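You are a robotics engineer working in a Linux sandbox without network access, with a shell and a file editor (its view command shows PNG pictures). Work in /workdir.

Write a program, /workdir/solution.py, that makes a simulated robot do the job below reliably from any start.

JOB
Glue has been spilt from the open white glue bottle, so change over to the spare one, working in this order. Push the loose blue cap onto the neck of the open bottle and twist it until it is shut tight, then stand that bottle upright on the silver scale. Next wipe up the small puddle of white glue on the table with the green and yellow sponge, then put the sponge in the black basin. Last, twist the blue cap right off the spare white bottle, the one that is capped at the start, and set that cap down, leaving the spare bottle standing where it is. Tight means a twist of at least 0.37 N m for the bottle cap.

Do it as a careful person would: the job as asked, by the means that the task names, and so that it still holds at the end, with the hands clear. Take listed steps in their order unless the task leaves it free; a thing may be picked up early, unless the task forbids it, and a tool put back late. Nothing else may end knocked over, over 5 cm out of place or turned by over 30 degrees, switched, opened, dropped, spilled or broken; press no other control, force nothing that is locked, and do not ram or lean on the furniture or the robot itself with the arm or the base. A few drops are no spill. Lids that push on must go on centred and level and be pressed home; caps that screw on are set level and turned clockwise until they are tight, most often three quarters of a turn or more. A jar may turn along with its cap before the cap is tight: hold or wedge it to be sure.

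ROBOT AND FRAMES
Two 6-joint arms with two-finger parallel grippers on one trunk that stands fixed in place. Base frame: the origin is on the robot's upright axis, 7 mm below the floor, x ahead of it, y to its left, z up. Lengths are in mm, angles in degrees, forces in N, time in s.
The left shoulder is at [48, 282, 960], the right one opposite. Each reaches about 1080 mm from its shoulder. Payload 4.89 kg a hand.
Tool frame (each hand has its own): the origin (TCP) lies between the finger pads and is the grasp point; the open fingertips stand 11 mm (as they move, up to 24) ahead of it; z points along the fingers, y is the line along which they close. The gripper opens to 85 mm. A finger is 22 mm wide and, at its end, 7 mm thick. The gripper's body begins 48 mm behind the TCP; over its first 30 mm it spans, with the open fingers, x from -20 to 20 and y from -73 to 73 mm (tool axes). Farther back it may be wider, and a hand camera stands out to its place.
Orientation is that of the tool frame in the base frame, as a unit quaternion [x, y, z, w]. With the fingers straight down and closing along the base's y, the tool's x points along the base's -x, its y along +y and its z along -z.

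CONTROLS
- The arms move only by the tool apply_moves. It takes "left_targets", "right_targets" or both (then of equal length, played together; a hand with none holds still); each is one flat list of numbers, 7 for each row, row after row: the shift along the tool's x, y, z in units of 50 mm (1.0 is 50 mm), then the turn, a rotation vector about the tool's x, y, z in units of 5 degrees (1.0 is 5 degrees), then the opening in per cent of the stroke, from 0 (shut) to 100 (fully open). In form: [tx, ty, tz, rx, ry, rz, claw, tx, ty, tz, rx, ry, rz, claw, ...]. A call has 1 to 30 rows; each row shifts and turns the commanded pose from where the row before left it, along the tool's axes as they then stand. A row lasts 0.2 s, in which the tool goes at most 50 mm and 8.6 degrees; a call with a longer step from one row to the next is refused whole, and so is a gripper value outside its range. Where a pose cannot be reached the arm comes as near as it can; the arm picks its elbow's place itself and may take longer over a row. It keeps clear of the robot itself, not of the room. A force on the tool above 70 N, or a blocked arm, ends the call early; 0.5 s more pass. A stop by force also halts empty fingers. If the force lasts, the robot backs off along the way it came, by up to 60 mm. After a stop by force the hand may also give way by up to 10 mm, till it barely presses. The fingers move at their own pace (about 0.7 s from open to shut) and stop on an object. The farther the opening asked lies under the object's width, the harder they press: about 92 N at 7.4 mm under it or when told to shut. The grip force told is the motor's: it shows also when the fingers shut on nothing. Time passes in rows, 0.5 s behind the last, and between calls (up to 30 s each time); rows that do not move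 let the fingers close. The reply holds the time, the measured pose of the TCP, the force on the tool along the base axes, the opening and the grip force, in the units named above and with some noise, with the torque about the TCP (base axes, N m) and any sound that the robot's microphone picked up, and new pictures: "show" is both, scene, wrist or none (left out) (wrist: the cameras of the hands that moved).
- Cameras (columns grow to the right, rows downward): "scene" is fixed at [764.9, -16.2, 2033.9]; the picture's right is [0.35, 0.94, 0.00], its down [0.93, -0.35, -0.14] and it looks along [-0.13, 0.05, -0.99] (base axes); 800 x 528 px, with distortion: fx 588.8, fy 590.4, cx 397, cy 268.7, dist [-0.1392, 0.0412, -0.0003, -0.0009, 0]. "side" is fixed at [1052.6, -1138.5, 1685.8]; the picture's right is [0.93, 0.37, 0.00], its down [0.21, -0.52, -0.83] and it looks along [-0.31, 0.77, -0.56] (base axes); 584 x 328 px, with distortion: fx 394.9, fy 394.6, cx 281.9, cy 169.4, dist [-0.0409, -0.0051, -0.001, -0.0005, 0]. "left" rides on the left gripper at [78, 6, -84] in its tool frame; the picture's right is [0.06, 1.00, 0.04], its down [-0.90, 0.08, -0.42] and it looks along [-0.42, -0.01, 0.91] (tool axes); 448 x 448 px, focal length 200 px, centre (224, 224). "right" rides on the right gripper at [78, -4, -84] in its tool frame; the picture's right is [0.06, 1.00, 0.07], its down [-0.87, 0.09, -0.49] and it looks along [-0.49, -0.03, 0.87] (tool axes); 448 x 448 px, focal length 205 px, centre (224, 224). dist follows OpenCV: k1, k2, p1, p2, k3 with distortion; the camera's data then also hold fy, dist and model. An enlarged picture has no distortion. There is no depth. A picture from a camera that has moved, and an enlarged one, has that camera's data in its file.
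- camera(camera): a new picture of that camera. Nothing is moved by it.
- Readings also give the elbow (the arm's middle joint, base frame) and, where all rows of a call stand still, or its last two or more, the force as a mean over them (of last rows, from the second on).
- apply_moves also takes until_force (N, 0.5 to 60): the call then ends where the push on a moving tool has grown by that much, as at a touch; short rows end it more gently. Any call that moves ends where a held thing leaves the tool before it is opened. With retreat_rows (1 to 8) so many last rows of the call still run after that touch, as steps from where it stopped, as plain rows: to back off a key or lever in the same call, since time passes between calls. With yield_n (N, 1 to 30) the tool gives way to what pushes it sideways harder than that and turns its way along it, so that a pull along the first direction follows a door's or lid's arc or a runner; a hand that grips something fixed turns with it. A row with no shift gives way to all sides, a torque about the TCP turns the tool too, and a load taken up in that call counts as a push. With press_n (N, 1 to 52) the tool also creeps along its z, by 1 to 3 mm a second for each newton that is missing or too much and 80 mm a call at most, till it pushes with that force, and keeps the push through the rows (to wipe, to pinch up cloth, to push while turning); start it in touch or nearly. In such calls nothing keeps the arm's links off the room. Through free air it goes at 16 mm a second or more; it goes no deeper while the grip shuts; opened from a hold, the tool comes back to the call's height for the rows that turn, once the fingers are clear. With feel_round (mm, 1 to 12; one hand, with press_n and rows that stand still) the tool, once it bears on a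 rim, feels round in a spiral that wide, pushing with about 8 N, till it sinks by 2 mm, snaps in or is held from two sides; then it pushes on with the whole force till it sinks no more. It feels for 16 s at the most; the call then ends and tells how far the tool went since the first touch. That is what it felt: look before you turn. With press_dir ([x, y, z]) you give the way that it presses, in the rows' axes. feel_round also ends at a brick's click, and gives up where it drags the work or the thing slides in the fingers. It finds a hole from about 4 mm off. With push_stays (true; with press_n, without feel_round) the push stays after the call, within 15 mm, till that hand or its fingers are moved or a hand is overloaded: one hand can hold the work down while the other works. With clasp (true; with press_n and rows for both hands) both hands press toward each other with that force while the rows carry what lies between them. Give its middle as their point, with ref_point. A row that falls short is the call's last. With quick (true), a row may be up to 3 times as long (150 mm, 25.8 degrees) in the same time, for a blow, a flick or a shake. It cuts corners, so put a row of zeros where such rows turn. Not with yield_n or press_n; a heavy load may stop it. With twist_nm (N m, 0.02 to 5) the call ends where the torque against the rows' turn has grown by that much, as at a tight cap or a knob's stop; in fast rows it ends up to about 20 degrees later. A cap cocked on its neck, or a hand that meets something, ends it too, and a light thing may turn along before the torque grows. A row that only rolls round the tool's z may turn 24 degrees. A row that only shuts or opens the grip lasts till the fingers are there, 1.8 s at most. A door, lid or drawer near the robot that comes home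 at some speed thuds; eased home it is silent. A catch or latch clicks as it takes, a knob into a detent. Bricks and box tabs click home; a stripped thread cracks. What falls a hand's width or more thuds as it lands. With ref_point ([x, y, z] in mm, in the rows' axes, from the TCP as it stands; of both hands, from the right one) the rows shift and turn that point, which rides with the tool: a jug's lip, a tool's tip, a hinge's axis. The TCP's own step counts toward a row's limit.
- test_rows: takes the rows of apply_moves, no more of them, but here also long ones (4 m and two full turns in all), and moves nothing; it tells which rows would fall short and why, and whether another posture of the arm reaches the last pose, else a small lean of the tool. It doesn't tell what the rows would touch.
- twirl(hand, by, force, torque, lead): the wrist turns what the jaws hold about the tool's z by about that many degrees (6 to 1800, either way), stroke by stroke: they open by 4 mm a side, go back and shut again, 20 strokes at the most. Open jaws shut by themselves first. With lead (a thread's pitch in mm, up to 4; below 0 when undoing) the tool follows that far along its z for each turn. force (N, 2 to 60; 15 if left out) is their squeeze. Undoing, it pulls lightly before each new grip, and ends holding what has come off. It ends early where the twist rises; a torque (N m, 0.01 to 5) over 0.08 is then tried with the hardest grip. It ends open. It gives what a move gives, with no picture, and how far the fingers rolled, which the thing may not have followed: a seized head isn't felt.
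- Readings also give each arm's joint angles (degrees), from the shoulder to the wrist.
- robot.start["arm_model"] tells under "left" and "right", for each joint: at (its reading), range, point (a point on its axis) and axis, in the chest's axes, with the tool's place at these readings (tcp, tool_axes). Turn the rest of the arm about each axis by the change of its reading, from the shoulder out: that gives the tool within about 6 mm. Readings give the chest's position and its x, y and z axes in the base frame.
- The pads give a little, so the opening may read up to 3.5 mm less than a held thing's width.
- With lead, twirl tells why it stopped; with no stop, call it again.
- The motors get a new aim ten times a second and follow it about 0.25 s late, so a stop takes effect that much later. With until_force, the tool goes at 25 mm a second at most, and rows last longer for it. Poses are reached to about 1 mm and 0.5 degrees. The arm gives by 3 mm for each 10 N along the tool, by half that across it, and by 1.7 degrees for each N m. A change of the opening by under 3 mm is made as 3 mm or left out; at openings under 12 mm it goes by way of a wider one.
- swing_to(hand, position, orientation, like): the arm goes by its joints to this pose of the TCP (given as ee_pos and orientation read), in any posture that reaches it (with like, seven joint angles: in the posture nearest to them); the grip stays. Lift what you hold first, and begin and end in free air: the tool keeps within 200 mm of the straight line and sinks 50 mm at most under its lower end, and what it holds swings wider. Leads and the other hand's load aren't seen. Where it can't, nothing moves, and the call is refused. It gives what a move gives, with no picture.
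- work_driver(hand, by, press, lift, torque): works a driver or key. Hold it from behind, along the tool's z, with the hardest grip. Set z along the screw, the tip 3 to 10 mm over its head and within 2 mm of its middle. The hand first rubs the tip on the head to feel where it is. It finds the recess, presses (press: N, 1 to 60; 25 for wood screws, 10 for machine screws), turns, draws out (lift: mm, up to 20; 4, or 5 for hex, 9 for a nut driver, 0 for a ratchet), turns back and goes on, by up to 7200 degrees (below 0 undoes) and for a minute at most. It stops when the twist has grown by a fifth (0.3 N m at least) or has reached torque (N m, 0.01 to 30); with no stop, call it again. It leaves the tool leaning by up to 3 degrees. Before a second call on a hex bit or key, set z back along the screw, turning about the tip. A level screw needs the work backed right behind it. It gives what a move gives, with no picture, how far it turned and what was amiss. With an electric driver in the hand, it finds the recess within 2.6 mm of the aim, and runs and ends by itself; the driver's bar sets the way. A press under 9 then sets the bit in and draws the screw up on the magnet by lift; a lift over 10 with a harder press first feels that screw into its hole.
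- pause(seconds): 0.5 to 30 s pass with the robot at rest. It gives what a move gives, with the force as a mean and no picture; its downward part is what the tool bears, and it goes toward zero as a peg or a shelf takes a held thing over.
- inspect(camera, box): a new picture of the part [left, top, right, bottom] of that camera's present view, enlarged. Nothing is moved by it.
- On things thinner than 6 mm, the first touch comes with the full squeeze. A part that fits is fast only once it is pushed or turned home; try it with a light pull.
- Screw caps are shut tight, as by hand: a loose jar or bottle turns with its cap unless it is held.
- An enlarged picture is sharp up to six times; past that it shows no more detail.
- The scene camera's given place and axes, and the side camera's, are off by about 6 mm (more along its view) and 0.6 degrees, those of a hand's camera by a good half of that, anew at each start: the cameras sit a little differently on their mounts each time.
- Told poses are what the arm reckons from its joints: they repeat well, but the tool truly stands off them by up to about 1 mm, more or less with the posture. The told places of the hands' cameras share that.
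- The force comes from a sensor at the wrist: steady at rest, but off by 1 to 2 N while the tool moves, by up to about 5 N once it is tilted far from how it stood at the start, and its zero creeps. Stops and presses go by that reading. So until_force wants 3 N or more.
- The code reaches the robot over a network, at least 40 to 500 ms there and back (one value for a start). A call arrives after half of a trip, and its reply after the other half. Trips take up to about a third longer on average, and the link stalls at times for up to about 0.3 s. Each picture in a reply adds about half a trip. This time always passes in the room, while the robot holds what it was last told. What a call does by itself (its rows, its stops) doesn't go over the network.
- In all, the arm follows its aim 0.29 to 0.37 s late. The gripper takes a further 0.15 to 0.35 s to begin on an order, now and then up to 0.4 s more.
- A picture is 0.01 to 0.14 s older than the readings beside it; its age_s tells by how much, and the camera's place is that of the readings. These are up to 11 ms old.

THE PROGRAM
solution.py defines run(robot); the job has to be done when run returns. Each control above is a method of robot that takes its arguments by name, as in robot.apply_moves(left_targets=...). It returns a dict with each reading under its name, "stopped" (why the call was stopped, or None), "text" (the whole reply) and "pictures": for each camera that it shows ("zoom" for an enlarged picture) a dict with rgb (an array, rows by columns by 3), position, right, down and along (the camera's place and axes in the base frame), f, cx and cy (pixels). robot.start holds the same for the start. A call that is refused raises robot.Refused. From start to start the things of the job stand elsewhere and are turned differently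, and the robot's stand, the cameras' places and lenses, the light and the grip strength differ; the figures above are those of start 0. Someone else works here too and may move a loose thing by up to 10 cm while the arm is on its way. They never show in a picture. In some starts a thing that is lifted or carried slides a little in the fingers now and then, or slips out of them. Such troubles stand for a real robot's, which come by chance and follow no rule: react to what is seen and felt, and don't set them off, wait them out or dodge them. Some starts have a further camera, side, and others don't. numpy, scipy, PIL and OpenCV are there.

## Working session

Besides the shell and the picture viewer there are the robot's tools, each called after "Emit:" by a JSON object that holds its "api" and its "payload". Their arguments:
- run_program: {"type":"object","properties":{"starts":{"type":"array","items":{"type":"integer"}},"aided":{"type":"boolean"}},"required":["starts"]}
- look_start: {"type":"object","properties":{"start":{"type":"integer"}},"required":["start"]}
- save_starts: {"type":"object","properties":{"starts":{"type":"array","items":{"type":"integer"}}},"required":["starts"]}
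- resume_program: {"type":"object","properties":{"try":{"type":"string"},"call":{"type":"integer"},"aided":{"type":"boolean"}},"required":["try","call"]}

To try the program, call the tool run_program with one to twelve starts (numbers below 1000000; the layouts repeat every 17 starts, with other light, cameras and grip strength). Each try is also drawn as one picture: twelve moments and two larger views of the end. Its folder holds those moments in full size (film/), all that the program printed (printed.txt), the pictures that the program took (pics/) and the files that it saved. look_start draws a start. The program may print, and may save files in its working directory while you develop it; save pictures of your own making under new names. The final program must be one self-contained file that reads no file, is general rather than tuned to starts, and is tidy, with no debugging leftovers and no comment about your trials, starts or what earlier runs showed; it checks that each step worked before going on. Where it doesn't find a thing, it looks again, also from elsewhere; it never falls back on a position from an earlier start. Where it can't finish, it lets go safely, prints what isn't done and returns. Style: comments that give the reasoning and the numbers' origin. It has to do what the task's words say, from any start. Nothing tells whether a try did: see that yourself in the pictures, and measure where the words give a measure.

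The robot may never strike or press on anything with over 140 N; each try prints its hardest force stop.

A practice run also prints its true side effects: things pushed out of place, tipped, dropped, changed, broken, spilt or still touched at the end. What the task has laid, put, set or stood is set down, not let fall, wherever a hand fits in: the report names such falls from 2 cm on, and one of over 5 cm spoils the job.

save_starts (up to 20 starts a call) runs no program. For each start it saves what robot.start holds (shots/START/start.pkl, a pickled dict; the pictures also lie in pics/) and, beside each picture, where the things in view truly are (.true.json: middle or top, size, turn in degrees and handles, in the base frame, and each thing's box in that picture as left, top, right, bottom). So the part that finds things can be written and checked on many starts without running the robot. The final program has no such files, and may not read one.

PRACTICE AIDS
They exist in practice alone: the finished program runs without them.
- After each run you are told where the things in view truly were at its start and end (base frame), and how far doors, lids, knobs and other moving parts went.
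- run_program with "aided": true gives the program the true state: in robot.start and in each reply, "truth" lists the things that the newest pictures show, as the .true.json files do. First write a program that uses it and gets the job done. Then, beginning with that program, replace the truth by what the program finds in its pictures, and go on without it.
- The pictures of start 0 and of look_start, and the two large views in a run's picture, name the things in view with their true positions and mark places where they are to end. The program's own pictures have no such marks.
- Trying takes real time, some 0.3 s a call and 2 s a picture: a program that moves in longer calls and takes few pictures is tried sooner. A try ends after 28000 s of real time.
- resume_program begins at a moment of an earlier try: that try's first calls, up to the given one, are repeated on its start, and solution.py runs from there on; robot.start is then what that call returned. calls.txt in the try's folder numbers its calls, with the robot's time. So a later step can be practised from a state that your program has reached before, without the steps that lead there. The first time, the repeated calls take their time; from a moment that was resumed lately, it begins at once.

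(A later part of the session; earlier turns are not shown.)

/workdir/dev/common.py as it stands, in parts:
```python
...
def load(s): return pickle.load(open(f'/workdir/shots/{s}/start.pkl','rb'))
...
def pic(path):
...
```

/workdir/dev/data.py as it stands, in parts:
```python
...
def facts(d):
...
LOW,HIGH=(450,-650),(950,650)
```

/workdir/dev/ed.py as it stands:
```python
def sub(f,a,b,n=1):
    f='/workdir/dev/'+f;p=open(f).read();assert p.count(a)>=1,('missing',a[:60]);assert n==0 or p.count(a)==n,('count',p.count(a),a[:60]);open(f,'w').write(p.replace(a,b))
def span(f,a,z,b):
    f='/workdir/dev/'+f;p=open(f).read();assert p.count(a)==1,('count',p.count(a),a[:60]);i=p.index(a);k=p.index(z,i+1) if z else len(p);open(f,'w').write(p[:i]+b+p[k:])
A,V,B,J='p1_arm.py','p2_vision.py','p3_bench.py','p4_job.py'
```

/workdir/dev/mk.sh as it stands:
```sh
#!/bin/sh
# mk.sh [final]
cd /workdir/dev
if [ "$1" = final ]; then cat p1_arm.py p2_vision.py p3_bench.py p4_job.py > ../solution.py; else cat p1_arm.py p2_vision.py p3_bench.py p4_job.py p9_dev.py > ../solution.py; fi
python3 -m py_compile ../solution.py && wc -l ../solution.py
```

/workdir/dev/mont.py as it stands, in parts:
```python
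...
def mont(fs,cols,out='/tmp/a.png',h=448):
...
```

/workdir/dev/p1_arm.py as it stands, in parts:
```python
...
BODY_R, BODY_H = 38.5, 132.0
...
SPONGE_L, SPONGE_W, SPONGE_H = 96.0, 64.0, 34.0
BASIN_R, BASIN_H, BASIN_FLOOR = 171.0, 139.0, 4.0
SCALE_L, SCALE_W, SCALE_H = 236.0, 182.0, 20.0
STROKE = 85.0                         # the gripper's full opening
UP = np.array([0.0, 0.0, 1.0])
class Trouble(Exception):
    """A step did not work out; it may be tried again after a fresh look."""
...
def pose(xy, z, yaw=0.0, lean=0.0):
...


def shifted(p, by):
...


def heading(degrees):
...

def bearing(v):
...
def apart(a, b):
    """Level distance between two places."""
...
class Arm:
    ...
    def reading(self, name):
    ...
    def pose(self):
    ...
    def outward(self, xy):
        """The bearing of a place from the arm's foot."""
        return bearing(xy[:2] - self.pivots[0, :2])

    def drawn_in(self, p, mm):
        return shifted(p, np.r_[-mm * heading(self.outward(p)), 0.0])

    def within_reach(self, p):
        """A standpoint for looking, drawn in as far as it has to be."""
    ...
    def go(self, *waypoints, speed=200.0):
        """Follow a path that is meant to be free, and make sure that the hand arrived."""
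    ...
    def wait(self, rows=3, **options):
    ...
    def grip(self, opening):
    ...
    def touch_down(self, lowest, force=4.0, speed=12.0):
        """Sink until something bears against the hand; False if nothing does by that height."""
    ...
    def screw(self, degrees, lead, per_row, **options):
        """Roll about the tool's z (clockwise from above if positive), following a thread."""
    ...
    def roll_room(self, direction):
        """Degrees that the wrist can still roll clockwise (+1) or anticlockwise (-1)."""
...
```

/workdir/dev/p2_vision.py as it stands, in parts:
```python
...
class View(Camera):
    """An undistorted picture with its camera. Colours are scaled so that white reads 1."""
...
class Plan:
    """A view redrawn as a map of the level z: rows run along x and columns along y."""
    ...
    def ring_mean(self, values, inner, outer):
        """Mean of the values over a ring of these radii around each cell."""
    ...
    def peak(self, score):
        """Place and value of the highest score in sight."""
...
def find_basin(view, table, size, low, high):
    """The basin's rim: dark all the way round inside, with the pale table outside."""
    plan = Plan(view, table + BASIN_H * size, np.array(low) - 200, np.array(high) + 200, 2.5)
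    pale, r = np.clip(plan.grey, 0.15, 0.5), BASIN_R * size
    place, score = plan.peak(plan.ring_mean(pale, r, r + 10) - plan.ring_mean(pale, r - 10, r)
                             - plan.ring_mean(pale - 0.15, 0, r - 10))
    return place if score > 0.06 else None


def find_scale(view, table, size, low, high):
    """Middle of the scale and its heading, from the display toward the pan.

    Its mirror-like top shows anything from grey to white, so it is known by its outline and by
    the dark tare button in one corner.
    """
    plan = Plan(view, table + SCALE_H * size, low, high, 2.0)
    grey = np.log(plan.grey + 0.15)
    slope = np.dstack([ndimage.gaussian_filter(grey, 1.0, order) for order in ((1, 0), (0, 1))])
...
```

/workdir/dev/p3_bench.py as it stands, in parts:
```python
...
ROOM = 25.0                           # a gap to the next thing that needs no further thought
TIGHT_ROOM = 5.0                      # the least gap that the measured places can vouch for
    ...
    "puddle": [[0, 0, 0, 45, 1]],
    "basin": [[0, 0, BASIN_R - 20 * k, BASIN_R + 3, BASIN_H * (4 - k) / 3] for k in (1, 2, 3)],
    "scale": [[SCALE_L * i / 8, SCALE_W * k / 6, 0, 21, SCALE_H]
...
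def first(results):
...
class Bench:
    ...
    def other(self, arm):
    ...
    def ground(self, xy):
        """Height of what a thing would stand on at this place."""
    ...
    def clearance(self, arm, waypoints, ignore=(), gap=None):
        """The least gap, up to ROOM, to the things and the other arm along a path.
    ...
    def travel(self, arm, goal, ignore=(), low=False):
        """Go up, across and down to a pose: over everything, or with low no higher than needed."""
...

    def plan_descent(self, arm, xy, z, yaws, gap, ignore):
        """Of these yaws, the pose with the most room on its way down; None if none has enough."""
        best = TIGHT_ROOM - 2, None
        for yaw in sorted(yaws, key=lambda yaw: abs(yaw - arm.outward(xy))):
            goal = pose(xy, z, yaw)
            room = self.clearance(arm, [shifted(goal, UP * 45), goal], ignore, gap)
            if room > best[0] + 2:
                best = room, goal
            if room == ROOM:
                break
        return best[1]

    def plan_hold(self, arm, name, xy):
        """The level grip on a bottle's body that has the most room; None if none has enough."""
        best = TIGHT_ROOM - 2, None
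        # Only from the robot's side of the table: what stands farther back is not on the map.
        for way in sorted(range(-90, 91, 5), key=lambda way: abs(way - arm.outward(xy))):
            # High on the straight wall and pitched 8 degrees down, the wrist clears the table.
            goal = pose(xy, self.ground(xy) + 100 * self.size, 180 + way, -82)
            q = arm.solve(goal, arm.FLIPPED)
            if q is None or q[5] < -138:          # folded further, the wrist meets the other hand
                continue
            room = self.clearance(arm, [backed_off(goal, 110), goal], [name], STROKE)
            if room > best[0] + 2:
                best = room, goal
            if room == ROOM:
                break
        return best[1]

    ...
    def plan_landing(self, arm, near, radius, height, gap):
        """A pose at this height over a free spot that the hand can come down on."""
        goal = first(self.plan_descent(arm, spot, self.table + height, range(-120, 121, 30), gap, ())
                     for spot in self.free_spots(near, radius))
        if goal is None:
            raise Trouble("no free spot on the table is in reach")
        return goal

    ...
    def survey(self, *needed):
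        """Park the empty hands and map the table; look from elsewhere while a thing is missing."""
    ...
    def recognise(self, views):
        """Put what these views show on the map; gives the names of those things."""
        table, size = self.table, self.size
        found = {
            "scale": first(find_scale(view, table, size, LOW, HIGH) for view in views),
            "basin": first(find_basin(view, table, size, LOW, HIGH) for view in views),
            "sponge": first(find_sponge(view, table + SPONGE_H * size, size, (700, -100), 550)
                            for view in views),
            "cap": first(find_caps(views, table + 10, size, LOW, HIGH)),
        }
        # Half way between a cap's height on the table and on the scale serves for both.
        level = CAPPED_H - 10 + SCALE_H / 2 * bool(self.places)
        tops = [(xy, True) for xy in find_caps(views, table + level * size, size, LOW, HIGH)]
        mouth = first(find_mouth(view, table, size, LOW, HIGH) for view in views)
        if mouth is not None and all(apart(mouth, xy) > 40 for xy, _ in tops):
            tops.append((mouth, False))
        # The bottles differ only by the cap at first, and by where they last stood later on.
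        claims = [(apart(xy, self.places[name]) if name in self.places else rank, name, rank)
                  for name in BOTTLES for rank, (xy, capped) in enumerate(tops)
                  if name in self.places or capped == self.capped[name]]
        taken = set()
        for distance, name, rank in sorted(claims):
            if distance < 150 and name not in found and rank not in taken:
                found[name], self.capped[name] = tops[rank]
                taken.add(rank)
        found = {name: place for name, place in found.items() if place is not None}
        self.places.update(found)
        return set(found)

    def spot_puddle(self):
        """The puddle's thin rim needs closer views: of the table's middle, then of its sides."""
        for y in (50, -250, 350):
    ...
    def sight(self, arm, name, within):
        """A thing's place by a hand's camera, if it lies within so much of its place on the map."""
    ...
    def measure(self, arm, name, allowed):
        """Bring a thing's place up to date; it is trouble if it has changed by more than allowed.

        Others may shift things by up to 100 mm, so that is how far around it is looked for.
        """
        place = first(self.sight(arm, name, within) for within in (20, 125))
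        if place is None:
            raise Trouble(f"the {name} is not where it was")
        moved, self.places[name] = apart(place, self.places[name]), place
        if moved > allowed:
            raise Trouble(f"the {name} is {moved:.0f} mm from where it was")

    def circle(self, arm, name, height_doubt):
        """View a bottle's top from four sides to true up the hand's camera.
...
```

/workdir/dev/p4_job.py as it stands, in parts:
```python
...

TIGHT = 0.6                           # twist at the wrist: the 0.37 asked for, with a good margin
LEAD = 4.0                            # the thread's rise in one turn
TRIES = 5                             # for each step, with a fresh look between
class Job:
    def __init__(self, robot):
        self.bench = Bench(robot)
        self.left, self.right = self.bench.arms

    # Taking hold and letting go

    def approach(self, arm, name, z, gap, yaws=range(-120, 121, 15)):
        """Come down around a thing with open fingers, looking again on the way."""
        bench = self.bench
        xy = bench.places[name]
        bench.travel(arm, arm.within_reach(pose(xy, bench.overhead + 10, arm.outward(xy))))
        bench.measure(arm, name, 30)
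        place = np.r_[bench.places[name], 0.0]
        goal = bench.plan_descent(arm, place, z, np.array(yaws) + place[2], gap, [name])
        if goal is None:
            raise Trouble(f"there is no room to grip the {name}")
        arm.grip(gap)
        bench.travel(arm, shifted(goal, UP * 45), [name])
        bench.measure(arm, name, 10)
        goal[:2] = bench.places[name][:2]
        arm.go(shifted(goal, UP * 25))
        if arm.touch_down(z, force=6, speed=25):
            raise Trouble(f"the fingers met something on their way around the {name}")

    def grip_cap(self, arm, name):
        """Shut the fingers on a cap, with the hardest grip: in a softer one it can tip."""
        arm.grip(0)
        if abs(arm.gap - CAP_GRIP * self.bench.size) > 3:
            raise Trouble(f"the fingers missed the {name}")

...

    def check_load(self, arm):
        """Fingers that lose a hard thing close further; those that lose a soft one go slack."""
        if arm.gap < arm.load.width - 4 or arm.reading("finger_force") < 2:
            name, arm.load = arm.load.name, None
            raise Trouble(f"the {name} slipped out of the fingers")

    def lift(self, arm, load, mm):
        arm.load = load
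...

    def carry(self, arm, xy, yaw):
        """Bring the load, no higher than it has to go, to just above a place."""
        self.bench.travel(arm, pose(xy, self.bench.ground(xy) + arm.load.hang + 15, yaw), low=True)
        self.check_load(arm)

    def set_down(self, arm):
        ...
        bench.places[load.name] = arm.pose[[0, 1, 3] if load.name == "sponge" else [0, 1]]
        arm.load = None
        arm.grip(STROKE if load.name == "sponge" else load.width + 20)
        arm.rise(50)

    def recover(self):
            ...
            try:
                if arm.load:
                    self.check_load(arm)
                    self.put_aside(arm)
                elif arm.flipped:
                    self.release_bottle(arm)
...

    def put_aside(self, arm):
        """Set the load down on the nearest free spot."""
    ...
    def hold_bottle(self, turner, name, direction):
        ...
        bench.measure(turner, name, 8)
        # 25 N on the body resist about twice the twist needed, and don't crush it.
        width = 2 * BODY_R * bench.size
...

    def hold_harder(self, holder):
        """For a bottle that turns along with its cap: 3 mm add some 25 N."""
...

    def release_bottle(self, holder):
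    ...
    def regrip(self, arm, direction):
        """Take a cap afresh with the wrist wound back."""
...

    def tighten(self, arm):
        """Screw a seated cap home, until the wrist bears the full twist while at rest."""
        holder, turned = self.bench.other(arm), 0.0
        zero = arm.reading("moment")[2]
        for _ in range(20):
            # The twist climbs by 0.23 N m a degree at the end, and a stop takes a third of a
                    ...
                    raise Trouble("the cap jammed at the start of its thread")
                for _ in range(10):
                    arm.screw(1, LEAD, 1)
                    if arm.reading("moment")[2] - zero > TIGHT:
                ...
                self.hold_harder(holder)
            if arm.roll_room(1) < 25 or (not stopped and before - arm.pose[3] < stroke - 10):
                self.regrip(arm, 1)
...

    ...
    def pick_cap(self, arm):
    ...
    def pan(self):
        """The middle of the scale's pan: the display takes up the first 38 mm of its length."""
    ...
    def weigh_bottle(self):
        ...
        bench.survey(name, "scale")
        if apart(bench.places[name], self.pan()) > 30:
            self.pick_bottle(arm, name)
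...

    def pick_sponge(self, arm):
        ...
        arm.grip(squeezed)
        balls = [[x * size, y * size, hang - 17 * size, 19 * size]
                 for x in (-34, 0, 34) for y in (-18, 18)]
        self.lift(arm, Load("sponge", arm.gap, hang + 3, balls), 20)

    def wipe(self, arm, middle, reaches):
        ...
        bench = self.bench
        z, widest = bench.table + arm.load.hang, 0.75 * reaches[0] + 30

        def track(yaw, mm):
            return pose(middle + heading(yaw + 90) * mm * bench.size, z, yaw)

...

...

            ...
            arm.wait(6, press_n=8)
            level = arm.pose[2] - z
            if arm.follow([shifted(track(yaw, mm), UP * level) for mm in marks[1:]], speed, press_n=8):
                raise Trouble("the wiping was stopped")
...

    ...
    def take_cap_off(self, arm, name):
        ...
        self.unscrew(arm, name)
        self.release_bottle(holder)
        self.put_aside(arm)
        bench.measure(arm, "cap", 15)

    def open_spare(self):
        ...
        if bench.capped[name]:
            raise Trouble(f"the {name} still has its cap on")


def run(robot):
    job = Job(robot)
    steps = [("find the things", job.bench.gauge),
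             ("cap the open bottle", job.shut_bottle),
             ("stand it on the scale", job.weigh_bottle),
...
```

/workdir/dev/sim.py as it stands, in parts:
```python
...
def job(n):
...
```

```bash
cd /workdir
awk '/grip_cap L cap/{f=1} /pick_cap/&&f{exit} f{print}' runs/018_start41/log.txt | grep -v 'pic z' | cut -c1-200 | head -40; for d in runs/018_*; do echo -n "$d: "; grep -h "first touch" $d/log.txt | sed 's/.*touch: //; s/| stopped in row 3 (left hand)://' | cut -c1-60 | tr '\n' ' '; awk '/\] tighten/{f=1} /release_bottle/{f=0} f&&/= p/{for(i=1;i<=NF;i++)if($i=="Mz")printf "%s ",$(i+1)}' $d/log.txt; echo; done
```

```text
  [49] grip_cap L cap
   [49] grip 0
       truth[50] bottle cap [650.0, 141.0, 796.0] -125.0 0
    = p[648.9 141.2 812.7 -75.   -0.2] F[-0.1  0.3  0.9] Mz 0.01 gap 40.4 ff 33.5 t 92.7
  [50] lift L cap w40.4 h25.0 30
      truth[51] bottle cap [649.0, 141.0, 826.0] -125.0 0
   !! Trouble('the cap slipped out of the fingers')
  !! Trouble('the cap slipped out of the fingers')
 !! Trouble('the cap slipped out of the fingers')
[51] recover
 [51] grip 40.8
     truth[52] bottle cap [649.0, 141.0, 796.0] -124.0 0
  = p[648.6 141.8 842.  -75.   -0.2] F[-0.2  0.7 -0.7] Mz -0.01 gap 40.8 ff 0.1 t 95.8
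 [53] release_bottle R
  [53] grip 85.0
   = p[ 539.9 -220.  1128.2  205.   -82.2] F[ 0.8 -0.1  2.2] Mz 0.01 gap 85.2 ff 0.1 t 98.0
  [54] travel R [ 540.  -220.  1128.3  205.   -82. ]
  [55] swing [ 490. -300. 1230.   20.   33.] (10,0,0,85,85,90,10)
   = p[ 490.4 -300.2 1230.4   20.1   32.8] F[0.6 0.4 0.3] Mz -0.02 gap 85.2 ff 0.1 t 103.3
[56] shut_bottle
 [56] survey used bottle
  [56] travel L [ 490.  300. 1230.  -20.   33.]
  = z787.7 s0.959 scale[740.3 300.6  12. ] basin[ 632.5 -440. ] sponge[751.9 -60.5 -79.6] cap[648.  139.2] spare bottle[ 658.7 -135.6] used bottle[771.   95.5] puddle[644. -26.] [False, True] L[-3.6  
 [60] can_work L used bottle [771.   95.5]
  [60] plan_hold R used bottle [771.   95.5]
   -> [771.   95.5 883.5 190.  -82. ]
  -> True
 [60] swing [ 540.  -220.  1128.3  205.   -82. ] (5,-5,0,110,5,-75,0)
  = p[ 540.1 -219.8 1128.4  205.   -82. ] F[ 1.  -0.2  2.9] Mz 0.05 gap 85.2 ff 0.0 t 112.3
runs/018_start35: 0.01 0.05 0.4 0.77 0.0 
runs/018_start36: [1.7, -2.4, -8.8]  it sank and bears again, or is held from  -0.01 0.1 0.39 0.72 -0.01 
runs/018_start37: [2.2, -0.9, -8.9]  it sank and bears again, or is held from  -0.01 0.05 0.37 0.71 -0.03 
runs/018_start39: [0.9, 0.1, 0.0] 0.01 0.06 0.41 0.74 0.0 
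runs/018_start40: 0.01 0.09 0.42 0.76 0.0 
runs/018_start41: [1.4, -1.5, -9.8]  it sank and bears again, or is held from  0.04 -0.03 0.13 0.37 0.37 0.41 0.41 0.44 0.45 0.47 0.48 0.47 -0.35 0.26 0.32 0.61 1.0 0.01 
runs/018_start43: 0.03 0.06 0.45 0.8 0.03 
runs/018_start44: [2.4, -0.9, -8.8]  it sank and bears again, or is held from  0.02 0.1 0.44 0.79 0.0 
runs/018_start45: [2.2, -1.3, -9.9]  it sank and bears again, or is held from  -0.01 0.07 0.44 0.74 -0.01 
runs/018_start46: [1.7, -0.6, -9.6]  it sank and bears again, or is held from  -0.01 0.09 0.4 0.71 0.0 
```

```bash
cd /workdir && grep -A3 "grip 0" runs/018_start41/log.txt | grep "= p" | cut -c1-130; awk '/\] seat_cap/{f=1} /release_bottle/{f=0} f' runs/018_start41/log.txt | grep -v 'pic z\|screw 1 \| -> ' | cut -c1-130 | head -50; grep -B1 -A1 "grip 6[0-9]\.[0-9]$" runs/018_start41/log.txt | grep "\-8[12]\." | cut -c1-130; for d in runs/018_*; do grep -A3 "grip 0" $d/log.txt | grep "= p" | sed 's/.*gap//; s/ t .*//' | tr '\n' '|'; echo; done
```

```text
    = p[648.9 141.2 812.7 -75.   -0.2] F[-0.1  0.3  0.9] Mz 0.01 gap 40.4 ff 33.5 t 92.7
    = p[648.9 141.4 812.1 -75.    0.1] F[0.1 0.7 0.5] Mz 0.01 gap 40.4 ff 33.6 t 126.9
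   = p[772.8  96.7 983.1 -29.9  -0.1] F[-0.7 -0.4 -0.1] Mz 0.01 gap 40.8 ff 33.6 t 224.0
     = p[ 658.6 -136.6  983.1 -149.3   -0.2] F[ 0.6  0.8 -0.3] Mz 0.01 gap 40.8 ff 33.1 t 420.4
 [83] seat_cap L used bottle
     truth[85] bottle cap [772.0, 99.0, 995.0] 100.0 1
  [85] touch_down 975.2 force=5
     say: stopped in row 9 (left hand): the force on the tool changed by as much as was asked
      truth[86] bottle cap [773.0, 99.0, 981.0] 100.0 1
   = p[772.6  98.5 996.7 148.4  -0.1] F[-0.4  0.3  2. ] Mz 0.0 gap 40.4 ff 33.1 t 155.0
    say: the left tool went since the first touch: [1.4, -1.5, -9.8] | stopped in row 3 (left hand): it sank and bears again, or i
     truth[87] bottle cap [774.0, 97.0, 971.0] 100.0 0
 [87] tighten L
  [87] screw 230.0 4.0 8 press_n=8 twist_nm=0.3
      truth[88] bottle cap [774.0, 97.0, 968.0] -130.0 0
   = p[773.6  97.5 984.2 -81.2  -0.1] F[-0.5  0.5  8.6] Mz 0.04 gap 40.4 ff 32.8 t 166.5
  [88] screw 45 4.0 1.5 press_n=8 twist_nm=0.3
     say: stopped in row 20 (left hand): the torque grew by the amount asked
      truth[89] bottle cap [774.0, 97.0, 968.0] -158.0 0
   = p[ 773.5   97.5  983.9 -109.7   -0. ] F[-0.4  0.4  1.6] Mz -0.03 gap 40.4 ff 33.3 t 173.3
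      truth[90] glue bottle [774.0, 97.0, 880.0] 162.0 0
      truth[90] bottle cap [774.0, 97.0, 968.0] -159.0 0
   = p[ 773.6   97.3  983.9 -110.2   -0. ] F[-0.4  0.1  0.5] Mz 0.13 gap 40.4 ff 33.1 t 174.3
      truth[91] bottle cap [774.0, 97.0, 968.0] -160.0 0
   = p[ 773.5   97.2  983.9 -111.2   -0. ] F[-0.6 -0.1  0.9] Mz 0.37 gap 40.4 ff 33.5 t 175.3
      truth[92] bottle cap [774.0, 97.0, 968.0] -161.0 0
   = p[ 773.5   97.2  983.9 -112.3   -0.1] F[-0.5 -0.1 -0.1] Mz 0.37 gap 40.4 ff 33.8 t 176.3
      truth[93] bottle cap [774.0, 97.0, 968.0] -162.0 0
   = p[ 773.5   97.1  983.9 -113.3   -0.1] F[0.1 0.1 0.1] Mz 0.41 gap 40.4 ff 33.5 t 177.3
   = p[ 773.5   97.   983.9 -114.2   -0.2] F[-0.7  0.3  0.2] Mz 0.41 gap 40.4 ff 33.6 t 178.3
      truth[95] bottle cap [774.0, 97.0, 968.0] -164.0 0
   = p[ 773.5   97.   983.9 -115.5   -0.2] F[ 0.  -0.3 -0.2] Mz 0.44 gap 40.4 ff 33.9 t 179.3
   = p[ 773.8   97.   983.9 -116.2   -0. ] F[-0.3  0.2  0.3] Mz 0.45 gap 40.4 ff 33.4 t 180.3
      truth[97] bottle cap [774.0, 97.0, 968.0] -165.0 0
   = p[ 774.1   97.2  984.  -117.3    0.2] F[-0.7  0.4 -0.3] Mz 0.47 gap 40.4 ff 33.2 t 181.3
      truth[98] glue bottle [774.0, 97.0, 881.0] 162.0 0
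      truth[98] bottle cap [774.0, 97.0, 968.0] -167.0 0
   = p[ 774.1   97.2  983.8 -118.5    0.2] F[-1.1  0.2  0.1] Mz 0.48 gap 40.4 ff 33.6 t 182.3
      truth[99] bottle cap [774.0, 97.0, 968.0] -168.0 0
   = p[ 774.2   97.2  983.9 -119.2    0.2] F[-1.   0.3  0.5] Mz 0.47 gap 40.4 ff 33.2 t 183.2
  [99] hold_harder R
   [99] grip 62.6
    = p[769.8  95.9 884.2 188.7 -81.8] F[-1.1 -0.8  2.5] Mz -0.35 gap 71.2 ff 32.1 t 184.9
  [100] screw 45 4.0 1.5 press_n=8 twist_nm=0.3
     say: stopped in row 5 (left hand): the torque grew by the amount asked
      truth[101] glue bottle [774.0, 97.0, 881.0] 161.0 0
      truth[101] bottle cap [774.0, 96.0, 968.0] -173.0 0
   = p[ 774.2   96.8  983.8 -124.8    0.4] F[0.1 0.  1.2] Mz 0.26 gap 40.4 ff 33.3 t 186.6
   = p[ 774.3   96.6  983.7 -125.2    0.4] F[-0.1  0.   0.5] Mz 0.32 gap 40.4 ff 33.4 t 187.6
      truth[103] glue bottle [774.0, 96.0, 880.0] 160.0 0
   = p[ 774.1   96.6  983.6 -125.9    0.4] F[-0.1 -0.1  0.2] Mz 0.61 gap 40.4 ff 33.0 t 188.6
      truth[104] glue bottle [774.0, 96.0, 881.0] 160.0 0
      truth[104] bottle cap [774.0, 96.0, 968.0] -174.0 0
   = p[ 774.4   96.1  983.7 -127.     0.4] F[-1.  -0.3 -0.2] Mz 1.0 gap 40.4 ff 34.0 t 189.6
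    = p[769.8  95.9 884.2 188.7 -81.8] F[-1.1 -0.8  2.5] Mz -0.35 gap 71.2 ff 32.1 t 184.9
    = p[ 655.6 -134.9  883.9  134.9  -81.9] F[1.  0.2 2.4] Mz -0.13 gap 70.0 ff 18.8 t 411.5
 42.0 ff 71.3| 42.3 ff 71.2|
 36.9 ff 68.3| 36.9 ff 68.5| 36.3 ff 68.9|
 37.4 ff 72.4| 36.6 ff 74.6| 36.6 ff 72.0|
 42.2 ff 92.6| 41.5 ff 92.7| 42.2 ff 93.7|
 42.4 ff 34.0| 42.4 ff 33.7| 42.4 ff 33.4|
 40.4 ff 33.5| 40.4 ff 33.6| 40.8 ff 33.6| 40.8 ff 33.1|
 42.0 ff 71.0| 42.0 ff 71.4| 42.0 ff 71.6|
 36.4 ff 90.8| 36.8 ff 90.0| 36.4 ff 95.3|
 41.5 ff 51.5| 41.5 ff 51.1| 41.5 ff 51.3|
 40.3 ff 65.4| 40.3 ff 65.6| 40.3 ff 65.4|
```

```bash
cd /workdir && cat > dev/chk.py <<'E'
# per run: largest distance of each thing on the map from its layout place before it is handled; tightening; grips
import sys,re,glob,numpy as np
sys.path.insert(0,'/workdir/dev')
from data import facts
for d in sys.argv[1:]:
    F=facts(d);T=open(d+'/log.txt').read();out=[]
    for nm,k,end in(('used bottle','open','] lift L used'),('spare bottle','spare','@@'),('cap','cap','] lift L cap'),('sponge','sponge','] lift R sponge'),('scale','scale','@@'),('basin','basin','@@')):
        t=T.split(end)[0];t=t[t.find('] plan_landing'):]
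        P=[np.array(m.split()[:2],float) for m in re.findall(r' '+nm+r'\[([^\]]*)\]',t)]
        out.append(f"{k} {max([np.linalg.norm(p-F[k][:2]) for p in P] or [-1]):3.0f}")
    m=re.findall(r'= z([\d.]+) s([\d.]+)',T)
    t=T.split('] tighten')[-1].split('release_bottle')[0];P=re.findall(r'= p\[([^\]]*)\].*?Mz (\S+) gap \S+ ff (\S+)',t)
    y0=re.findall(r'= p\[([^\]]*)\]',T.rsplit('] tighten',1)[0])
    s=f"turn {float(y0[-1].split()[3])-float(P[-1][0].split()[3]):.0f} Mz {max(float(p[1]) for p in P):.2f} n{len(P)} ff {P[0][2]}" if '] tighten' in T else ''
    print(d.split('/')[-1],f"dz {float(m[-1][0])-F['z0']:4.1f} ds {float(m[-1][1])/F['s']:.3f}",*out,s,'wipes',T.count('] wipe R'),'last',(re.findall(r'find_glue.*\n *(?:-> (.*))?',T) or ['?'])[-1][:30],*set(re.findall(r'say:.*?((?:sound|heard|microphone)[^|\n]*)',T)))
E
python3 dev/chk.py runs/018_* runs/014_*; cat runs/018_*/log.txt | grep 'say:' | sed 's/[-0-9.]\+/N/g; s/^ *//' | cut -c1-140 | sort | uniq -c | sort -rn | head
```

```text
018_start35 dz  0.1 ds 1.012 open   2 spare   7 cap   4 sponge   6 scale   7 basin   7 turn 272 Mz 0.77 n5 ff 71.3 wipes 0 last ?
018_start36 dz  0.7 ds 0.988 open   1 spare   6 cap   3 sponge   5 scale   1 basin   9 turn 273 Mz 0.72 n5 ff 68.5 wipes 1 last ()
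018_start37 dz  0.4 ds 0.988 open   3 spare   5 cap   2 sponge   1 scale   1 basin  10 turn 272 Mz 0.71 n5 ff 72.5 wipes 1 last ()
018_start39 dz  0.6 ds 0.999 open   1 spare   5 cap   4 sponge   6 scale   7 basin   6 turn 274 Mz 0.74 n5 ff 92.0 wipes 2 last ()
018_start40 dz -0.1 ds 0.994 open   1 spare   3 cap   1 sponge   2 scale   3 basin   8 turn 273 Mz 0.76 n5 ff 34.2 wipes 1 last ()
018_start41 dz -0.3 ds 0.995 open   2 spare   2 cap   4 sponge   1 scale   4 basin  10 turn 276 Mz 1.00 n18 ff 32.8 wipes 1 last ()
018_start43 dz -0.4 ds 0.998 open   1 spare   3 cap   2 sponge   1 scale   7 basin   8 turn 273 Mz 0.80 n5 ff 71.2 wipes 1 last ()
018_start44 dz  0.1 ds 0.990 open   5 spare   8 cap   3 sponge   5 scale   5 basin  11 turn 273 Mz 0.79 n5 ff 90.8 wipes 2 last ()
018_start45 dz  0.8 ds 0.993 open   3 spare   2 cap   4 sponge   3 scale   8 basin  12 turn 273 Mz 0.74 n5 ff 51.3 wipes 1 last ()
018_start46 dz  0.6 ds 0.990 open   2 spare  15 cap   3 sponge   6 scale   3 basin  27 turn 274 Mz 0.71 n5 ff 63.0 wipes 1 last ()
014_start0 dz  0.0 ds 1.001 open   2 spare   5 cap   4 sponge   3 scale   5 basin   8 turn 273 Mz 0.73 n5 ff 89.7 wipes 3 last ()
014_start15 dz  0.4 ds 0.998 open  10 spare  10 cap   2 sponge   2 scale   2 basin   8 turn 271 Mz 0.81 n6 ff 51.1 wipes 3 last ()
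014_start4 dz  0.2 ds 0.988 open   4 spare   2 cap   3 sponge   3 scale   1 basin  18 turn 273 Mz 0.75 n5 ff 55.6 wipes 3 last ()
014_start8 dz  0.7 ds 1.006 open   3 spare  16 cap   6 sponge   4 scale   6 basin   9 turn 272 Mz 0.76 n5 ff 86.7 wipes 3 last ()
     30 say: stopped in row N (left hand): the force on the tool changed by as much as was asked
     18 say: stopped in row N (right hand): the force on the tool changed by as much as was asked
     11 say: stopped in row N (left hand): the torque grew by the amount asked
      6 say: the left tool went since the first touch: [N, N, N] | stopped in row N (left hand): it sank and bears again, or is held from two sides
      1 say: the left tool went since the first touch: [N, N, N]
```

```bash
cd /workdir/dev && cat > zv.py <<'E'
from data import *
def zview(f):
    p=pic(f);v=View(p,p.get('R',np.eye(3)),p['err']);v.p=p;return v
def scenes(pat,skip=2):
    for d in sorted(glob.glob(pat)):
        for f in sorted(glob.glob(d+'/z*_scene.png'))[skip:]:
            v=zview(f)
            if v.f<900: yield d,f,v
E
cat > t3.py <<'E'
from zv import *
def fb(view, table, size, low, high):
    plan = Plan(view, table + BASIN_H * size, np.array(low) - 200, np.array(high) + 200, 2.5)
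    pale, r = np.clip(plan.grey, 0.12, 0.3), 174 * size
    place, score = plan.peak(plan.ring_mean(pale, r, r + 6) - plan.ring_mean(pale, r - 6, r)
                             - 0.5*plan.ring_mean(pale - 0.12, 0, r - 10))
    return place,score
last=None
for d,f,v in scenes('/workdir/runs/01[48]_*'):
    F=facts(d);z,s=v.p['table'],v.p['size']
    if d!=last: print();print(d[-8:],end=' ');last=d
    a=find_basin(v,z,s,LOW,HIGH);b,sc=fb(v,z,s,LOW,HIGH)
    print((a-F['basin']).astype(int),(b-F['basin']).astype(int),'%.2f'%sc,end=' | ')
E
python3 t3.py | cut -c1-170
```

```text
4_start0 [6 5] [1 2] 0.09 | [6 2] [1 0] 0.08 | [6 2] [1 0] 0.08 | [6 2] [1 0] 0.08 | [6 5] [3 2] 0.05 | [6 2] [1 0] 0.08 | [6 2] [1 0] 0.08 | [6 2] [1 0] 0.08 | [6 2] [1 
_start15 [8 2] [3 0] 0.10 | [8 2] [3 0] 0.10 | [8 2] [3 0] 0.10 | [8 2] [3 0] 0.10 | [8 5] [3 2] 0.07 | [8 2] [3 0] 0.09 | [8 2] [3 0] 0.09 | 
4_start4 [  9 -11] [ 6 -6] 0.07 | [ 11 -13] [  6 -11] 0.06 | [ 11 -13] [  6 -11] 0.06 | [ 11 -13] [  6 -11] 0.06 | [14 -6] [ 9 -6] 0.04 | [ 11 -13] [  6 -11] 0.06 | 
4_start8 [8 1] [ 3 -1] 0.08 | [8 1] [3 1] 0.08 | [8 1] [3 1] 0.08 | [8 1] [3 1] 0.08 | [8 1] [3 1] 0.08 | [8 1] [3 1] 0.08 | 
_start35 [3 6] [1 8] 0.11 | [3 6] [1 8] 0.12 | [3 6] [1 8] 0.12 | [3 6] [1 8] 0.12 | [3 6] [1 8] 0.12 | [3 6] [1 8] 0.12 | [3 6] [1 8] 0.12 | [3 6] [1 8] 0.12 | 
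_start36 [8 3] [3 6] 0.10 | [ 8 -1] [5 3] 0.09 | [ 8 -1] [5 3] 0.09 | [ 8 -1] [5 3] 0.09 | [10  8] [5 8] 0.06 | [ 8 -1] [5 3] 0.08 | [ 8 -1] [5 3] 0.08 | 
_start37 [ 9 -3] [ 6 -1] 0.07 | [ 9 -3] [ 6 -1] 0.07 | [ 9 -3] [ 6 -1] 0.07 | [ 9 -3] [ 6 -1] 0.07 | [11  4] [6 4] 0.05 | [ 9 -3] [ 6 -1] 0.07 | [ 9 -3] [ 6 -1] 0.07 | 
_start39 [1 5] [-3  5] 0.10 | [1 5] [-3  5] 0.10 | [1 5] [-3  5] 0.10 | [1 5] [-3  5] 0.10 | [1 8] [-3  5] 0.08 | [1 5] [-3  5] 0.09 | [1 5] [-3  5] 0.09 | 
_start40 [6 0] [4 3] 0.08 | [ 6 -4] [4 0] 0.07 | [ 6 -4] [4 0] 0.07 | [ 6 -4] [4 0] 0.07 | [ 6 -4] [4 0] 0.07 | [ 6 -4] [4 0] 0.07 | 
_start41 [8 4] [3 4] 0.09 | [8 2] [3 2] 0.08 | [8 2] [3 2] 0.08 | [8 2] [3 2] 0.08 | [8 2] [3 2] 0.08 | [8 2] [3 2] 0.08 | [8 2] [3 2] 0.08 | 
_start43 [ 7 -3] [ 2 -3] 0.07 | [ 7 -3] [2 0] 0.08 | [ 7 -3] [2 0] 0.08 | [ 7 -3] [2 0] 0.08 | [7 2] [2 2] 0.06 | [ 7 -3] [2 0] 0.07 | [ 7 -3] [2 0] 0.07 | 
_start44 [10  4] [5 4] 0.08 | [10 -3] [ 5 -3] 0.07 | [10 -3] [ 5 -3] 0.07 | [10 -3] [ 5 -3] 0.07 | [10 -3] [ 7 -1] 0.07 | [10 -3] [ 7 -1] 0.07 | 
_start45 [ 6 -4] [ 1 -4] 0.07 | [ 6 -9] [ 1 -7] 0.06 | [ 6 -9] [ 1 -7] 0.06 | [ 6 -9] [ 1 -7] 0.06 | [ 9 -2] [ 4 -4] 0.05 | [ 6 -9] [ 1 -7] 0.06 | [ 6 -9] [ 1 -7] 0.06 | 
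_start46 [  9 -23] [  4 -23] 0.05 | [  6 -26] [  4 -23] 0.05 | [  6 -26] [  4 -23] 0.05 | [  6 -26] [  4 -23] 0.05 | [9 1] [ 4 -1] 0.04 | [  6 -26] [  4 -23] 0.04 | [  6 
```

```bash
cd /workdir/runs && ls 018_start46/z03*png 018_start45/z03*png | tr '\n' ' '; python3 ../dev/mont.py 3 330 $(ls 018_start46/z03[3-9]_scene.png | head -1) $(ls 018_start46/z03[5-9]_left.png | head -1) $(ls 018_start46/z0[34]*_right.png | sed -n '$p')
```

```text
018_start45/z031_right.png 018_start45/z034_right.png 018_start45/z036_right.png 018_start45/z038_scene.png 018_start45/z039_left.png 018_start46/z031_right.png 018_start46/z034_right.png 018_start46/z036_right.png 018_start46/z038_scene.png 018_start46/z039_left.png 
```

View /tmp/a.png

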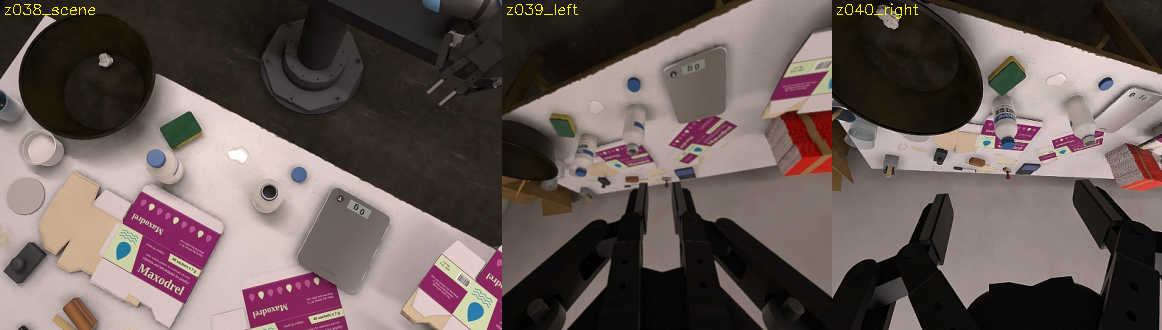

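```bash
cd /workdir/dev && python3 - <<'E'
from zv import *
from mont import mont
ims=[]
for d,f in (('018_start46','z038_scene.png'),('014_start4','z035_scene.png')):
  d='/workdir/runs/'+d;F=facts(d)
  fs=[g for g in sorted(glob.glob(d+'/z*_scene.png'))];print([(g[-14:-10],int(zview(g).f)) for g in fs])
  v=zview(d+'/'+f);z,s=F['z0'],F['s'];b=F['basin']
  P=Plan(v,z+BASIN_H*s,b-220,b+220,1.0);im=np.clip(P.rgb[...,::-1]**0.5*230,0,255).astype(np.uint8).copy()
  cv2.circle(im,(220,220),int(174*s),(0,255,0),1);ims.append(im)
mont(ims,2,h=400)
E
```

```text
[('z003', 673), ('z016', 673), ('z017', 673), ('z020', 1470), ('z038', 673), ('z080', 673), ('z102', 673), ('z166', 799), ('z172', 673), ('z208', 673)]
[('z003', 541), ('z016', 541), ('z017', 541), ('z035', 541), ('z077', 541), ('z099', 541), ('z187', 859), ('z193', 541)]
```

View /tmp/a.png

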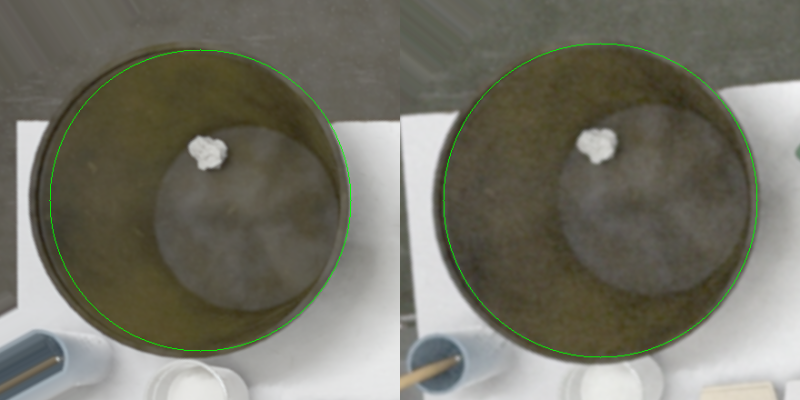

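```bash
cd /workdir/dev && python3 - <<'E'
from ed import *
sub(A,"BASIN_R, BASIN_H, BASIN_FLOOR = 171.0","BASIN_R, BASIN_H, BASIN_FLOOR = 174.0")
span(V,'''    pale, r = np.clip(plan.grey, 0.15, 0.5)''','''def find_scale''','''    pale, r = np.clip(plan.grey, 0.12, 0.3), BASIN_R * size       # its shadow counts as pale
    place, score = plan.peak(plan.ring_mean(pale, r, r + 6) - plan.ring_mean(pale, r - 6, r)
                             - plan.ring_mean(pale - 0.12, 0, r - 10) / 2)
    return place if score > 0.025 else None


''')
sub(B,"[[0, 0, BASIN_R - 20 * k, BASIN_R + 3,","[[0, 0, BASIN_R - 21 * k, BASIN_R,")
sub(B,'''        self.places.update(found)
''','''        self.places.update(found)
        # A wide view is stretched toward its corners, where the basin stands.
        if "basin" in found:
            self.places["basin"] = first([self.sight(None, "basin", 40), found["basin"]])
''')
span(B,'    def plan_descent(','    def plan_hold','''    def plan_descent(self, arm, goals, gap, ignore=(), enough=ROOM):
        """The first of these poses with enough room on its way down, or else the roomiest.

        None if even that one is too tight.
        """
        best = TIGHT_ROOM - 2, None
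        for goal in goals:
            room = self.clearance(arm, [goal, shifted(goal, UP * 45)], ignore, gap)
            if room > best[0] + 2:
                best = room, goal
            if room >= enough:
                break
        return best[1]

''')
sub(B,"self.plan_descent(arm, spot, self.table + height, range(-120, 121, 30), gap, ())","self.plan_descent(arm, arm.any_yaw(spot, self.table + height), gap)")
sub(A,'''    def drawn_in(self''','''    def any_yaw(self, xy, z):
        """Poses at one point, turned every way, the least twisted first."""
        return [pose(xy, z, self.outward(xy) + by) for by in sorted(range(-135, 136, 15), key=abs)]

    def drawn_in(self''')
span(J,'    def approach(','    def grip_cap','''    def sponge_grips(self, arm, z):
        """Grips across the sponge, the straight and central ones first; foam forgives the rest."""
        x, y, angle = self.bench.places["sponge"]
        ways = sorted((angle - 180, angle, angle + 180), key=lambda a: abs(a - arm.outward([x, y])))
        options = sorted(itertools.product((0, -10, 10, -20, 20), (0, -8, 8, -16, 16)),
                         key=lambda option: np.hypot(*option))
        return [pose([x, y] + along * heading(angle), z, way + skew)
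                for along, skew in options for way in ways[:2]]

    def approach(self, arm, name, z, gap):
        """Come down around a thing with open fingers, looking again on the way."""
        bench = self.bench
        xy = bench.places[name]
        bench.travel(arm, arm.within_reach(pose(xy, bench.overhead + 10, arm.outward(xy))))
        bench.measure(arm, name, 30)
        if name == "sponge":
            goal = bench.plan_descent(arm, self.sponge_grips(arm, z), gap, [name], enough=10)
        else:
            goal = bench.plan_descent(arm, arm.any_yaw(bench.places[name], z), gap, [name])
        if goal is None:
            raise Trouble(f"there is no room to grip the {name}")
        arm.grip(gap)
        bench.travel(arm, shifted(goal, UP * 45), [name])
        goal[:2] += bench.measure(arm, name, 10)
        arm.go(shifted(goal, UP * 25))
        if arm.touch_down(z, force=6, speed=25):
            raise Trouble(f"the fingers met something on their way around the {name}")

''')
sub(B,'''        moved, self.places[name] = apart(place, self.places[name]), place
        if moved > allowed:
            raise Trouble(f"the {name} is {moved:.0f} mm from where it was")
''','''        change, self.places[name] = place[:2] - self.places[name][:2], place
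        if np.linalg.norm(change) > allowed:
            raise Trouble(f"the {name} is {np.linalg.norm(change):.0f} mm from where it was")
        return change
''')
sub(B,'''"""Bring a thing's place up to date; it is trouble if it has changed by more than allowed.''','''"""Bring a thing's place up to date. Gives the change; more than allowed is trouble.''')
sub(A,"return bearing(xy[:2] - self.pivots[0, :2])","return bearing(np.subtract(xy[:2], self.pivots[0, :2]))")
span(J,'    def check_load(','    def lift(','''    def holds(self, arm):
        """Whether the hand still has its load.

        Fingers that lose a hard thing close further; those that lose a soft one go slack.
        """
        if arm.load and arm.reading("finger_force") < 2:
            arm.wait(6)                           # slack fingers may still be closing
        if arm.load and (arm.gap < arm.load.width - 5 or arm.reading("finger_force") < 2):
            self.dropped.add(arm.load.name)
            arm.load = None
        return arm.load is not None

    def check_load(self, arm):
        name = arm.load.name
        if not self.holds(arm):
            raise Trouble(f"the {name} slipped out of the fingers")

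''')
sub(J,"        self.left, self.right = self.bench.arms\n","        self.left, self.right = self.bench.arms\n        self.dropped = set()                      # things that fell and have not been set down since\n")
sub(J,'''        arm.load = None
        arm.grip(STROKE if''','''        arm.load = None
        self.dropped.discard(load.name)
        arm.grip(STROKE if''')
sub(J,'''                if arm.load:
                    self.check_load(arm)
                    self.put_aside(arm)
''','''                if self.holds(arm):
                    self.put_aside(arm)
''')
span(J,"        # 25 N on the body","    def hold_harder",'''        # 25 N on the body resist about twice the twist needed, and don't crush it. How far
        # under its width that takes depends on the grip's strength.
        width = 2 * BODY_R * bench.size
        for under in (8, 11.2, 14.4):
            holder.grip(width - under)
            if holder.reading("finger_force") > 25:
                break
        if holder.reading("finger_force") < 8:
            raise Trouble(f"the {holder.side} hand has no hold on the {name}")
        bench.measure(turner, name, 10)

''')
span(J,"                for _ in range(10):\n                    arm.screw(1","            if arm.roll_room(1) < 25",'''                if self.wrench(arm, zero) > TIGHT:
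                    return
''')
sub(J,'''        holder, turned = self.bench.other(arm), 0.0
        zero = arm.reading("moment")[2]
''','''        zero, turned = arm.reading("moment")[2], 0.0
''')
sub(J,'''    def tighten(self''','''    def wrench(self, arm, zero):
        """Turn on degree by degree, reading the twist at rest; gives the most that it reached.

        A stiff cap drags at up to 0.5 N m over its last 15 degrees, so it is only surely home
        at a twist well above that, or when the fingers have slid on for twice as far.
        """
        most = 0.0
        for degree in range(1, 37):
            if arm.roll_room(1) < 2:
                self.regrip(arm, 1)
            arm.screw(1, LEAD, 1)
            most = max(most, arm.reading("moment")[2] - zero)
            if most > FIRM:
                break
            if degree % 9 == 0:
                self.hold_harder(self.bench.other(arm))
        return most

    def tighten(self''')
sub(J,'''"""Screw a seated cap home, until the wrist bears the full twist while at rest."""''','''"""Screw a seated cap home."""''')
sub(J,'''TIGHT = 0.6                           # twist at the wrist: the 0.37 asked for, with a good margin
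''','''TIGHT = 0.45                          # the 0.37 N m asked for, plus the wrist sensor's noise
FIRM = 0.85                           # the twist aimed for, if the grip can give it
''')
sub(J,"if apart(bench.places[name], self.pan()) > 30:","if apart(bench.places[name], self.pan()) > 30 or name in self.dropped:")
sub(J,'''        balls = [[x * size, y * size, hang - 17 * size, 19 * size]
                 for x in (-34, 0, 34) for y in (-18, 18)]
''','''        middle = (arm.pose[:2] - bench.places["sponge"][:2]) @ heading(arm.pose[3])
        balls = [[middle + x * size, y * size, hang - 17 * size, 19 * size]
                 for x in (-34, 0, 34) for y in (-18, 18)]
''')
sub(A,'''    def any_yaw(self''','''    def over(self, xy, z, yaw):
        """The pose that has the middle of the load's underside at this point."""
        return pose(xy[:2] + np.mean(self.load.balls, 0)[0] * heading(yaw), z + self.load.hang, yaw)

    def any_yaw(self''')
sub(J,"pose(xy, self.bench.ground(xy) + arm.load.hang + 15, yaw), low=True)","arm.over(xy, self.bench.ground(xy) + 18, yaw), low=True)")
sub(J,'''        z, widest = bench.table + arm.load.hang, 0.75 * reaches[0] + 30
''','''        widest = 0.75 * reaches[0] + 30
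''')
sub(J,"return pose(middle + heading(yaw + 90) * mm * bench.size, z, yaw)","return arm.over(middle + heading(yaw + 90) * mm * bench.size, bench.table, yaw)")
sub(J,"level = arm.pose[2] - z\n","level = arm.pose[2] - track(yaw, 0)[2]\n")
sub(J,'''        self.release_bottle(holder)
        self.put_aside(arm)
        bench.measure(arm, "cap", 15)
''','''        self.release_bottle(holder)
        self.check_load(arm)
        self.put_aside(arm)
''')
sub(J,'''            raise Trouble(f"the {name} still has its cap on")
''','''            raise Trouble(f"the {name} still has its cap on")
        if "cap" in self.dropped:
            arm = self.left if bench.places["cap"][1] > 0 else self.right
            self.pick_cap(arm)
            self.put_aside(arm)
            bench.survey("cap")
''')
E
./mk.sh
```

```text
1511 ../solution.py
```

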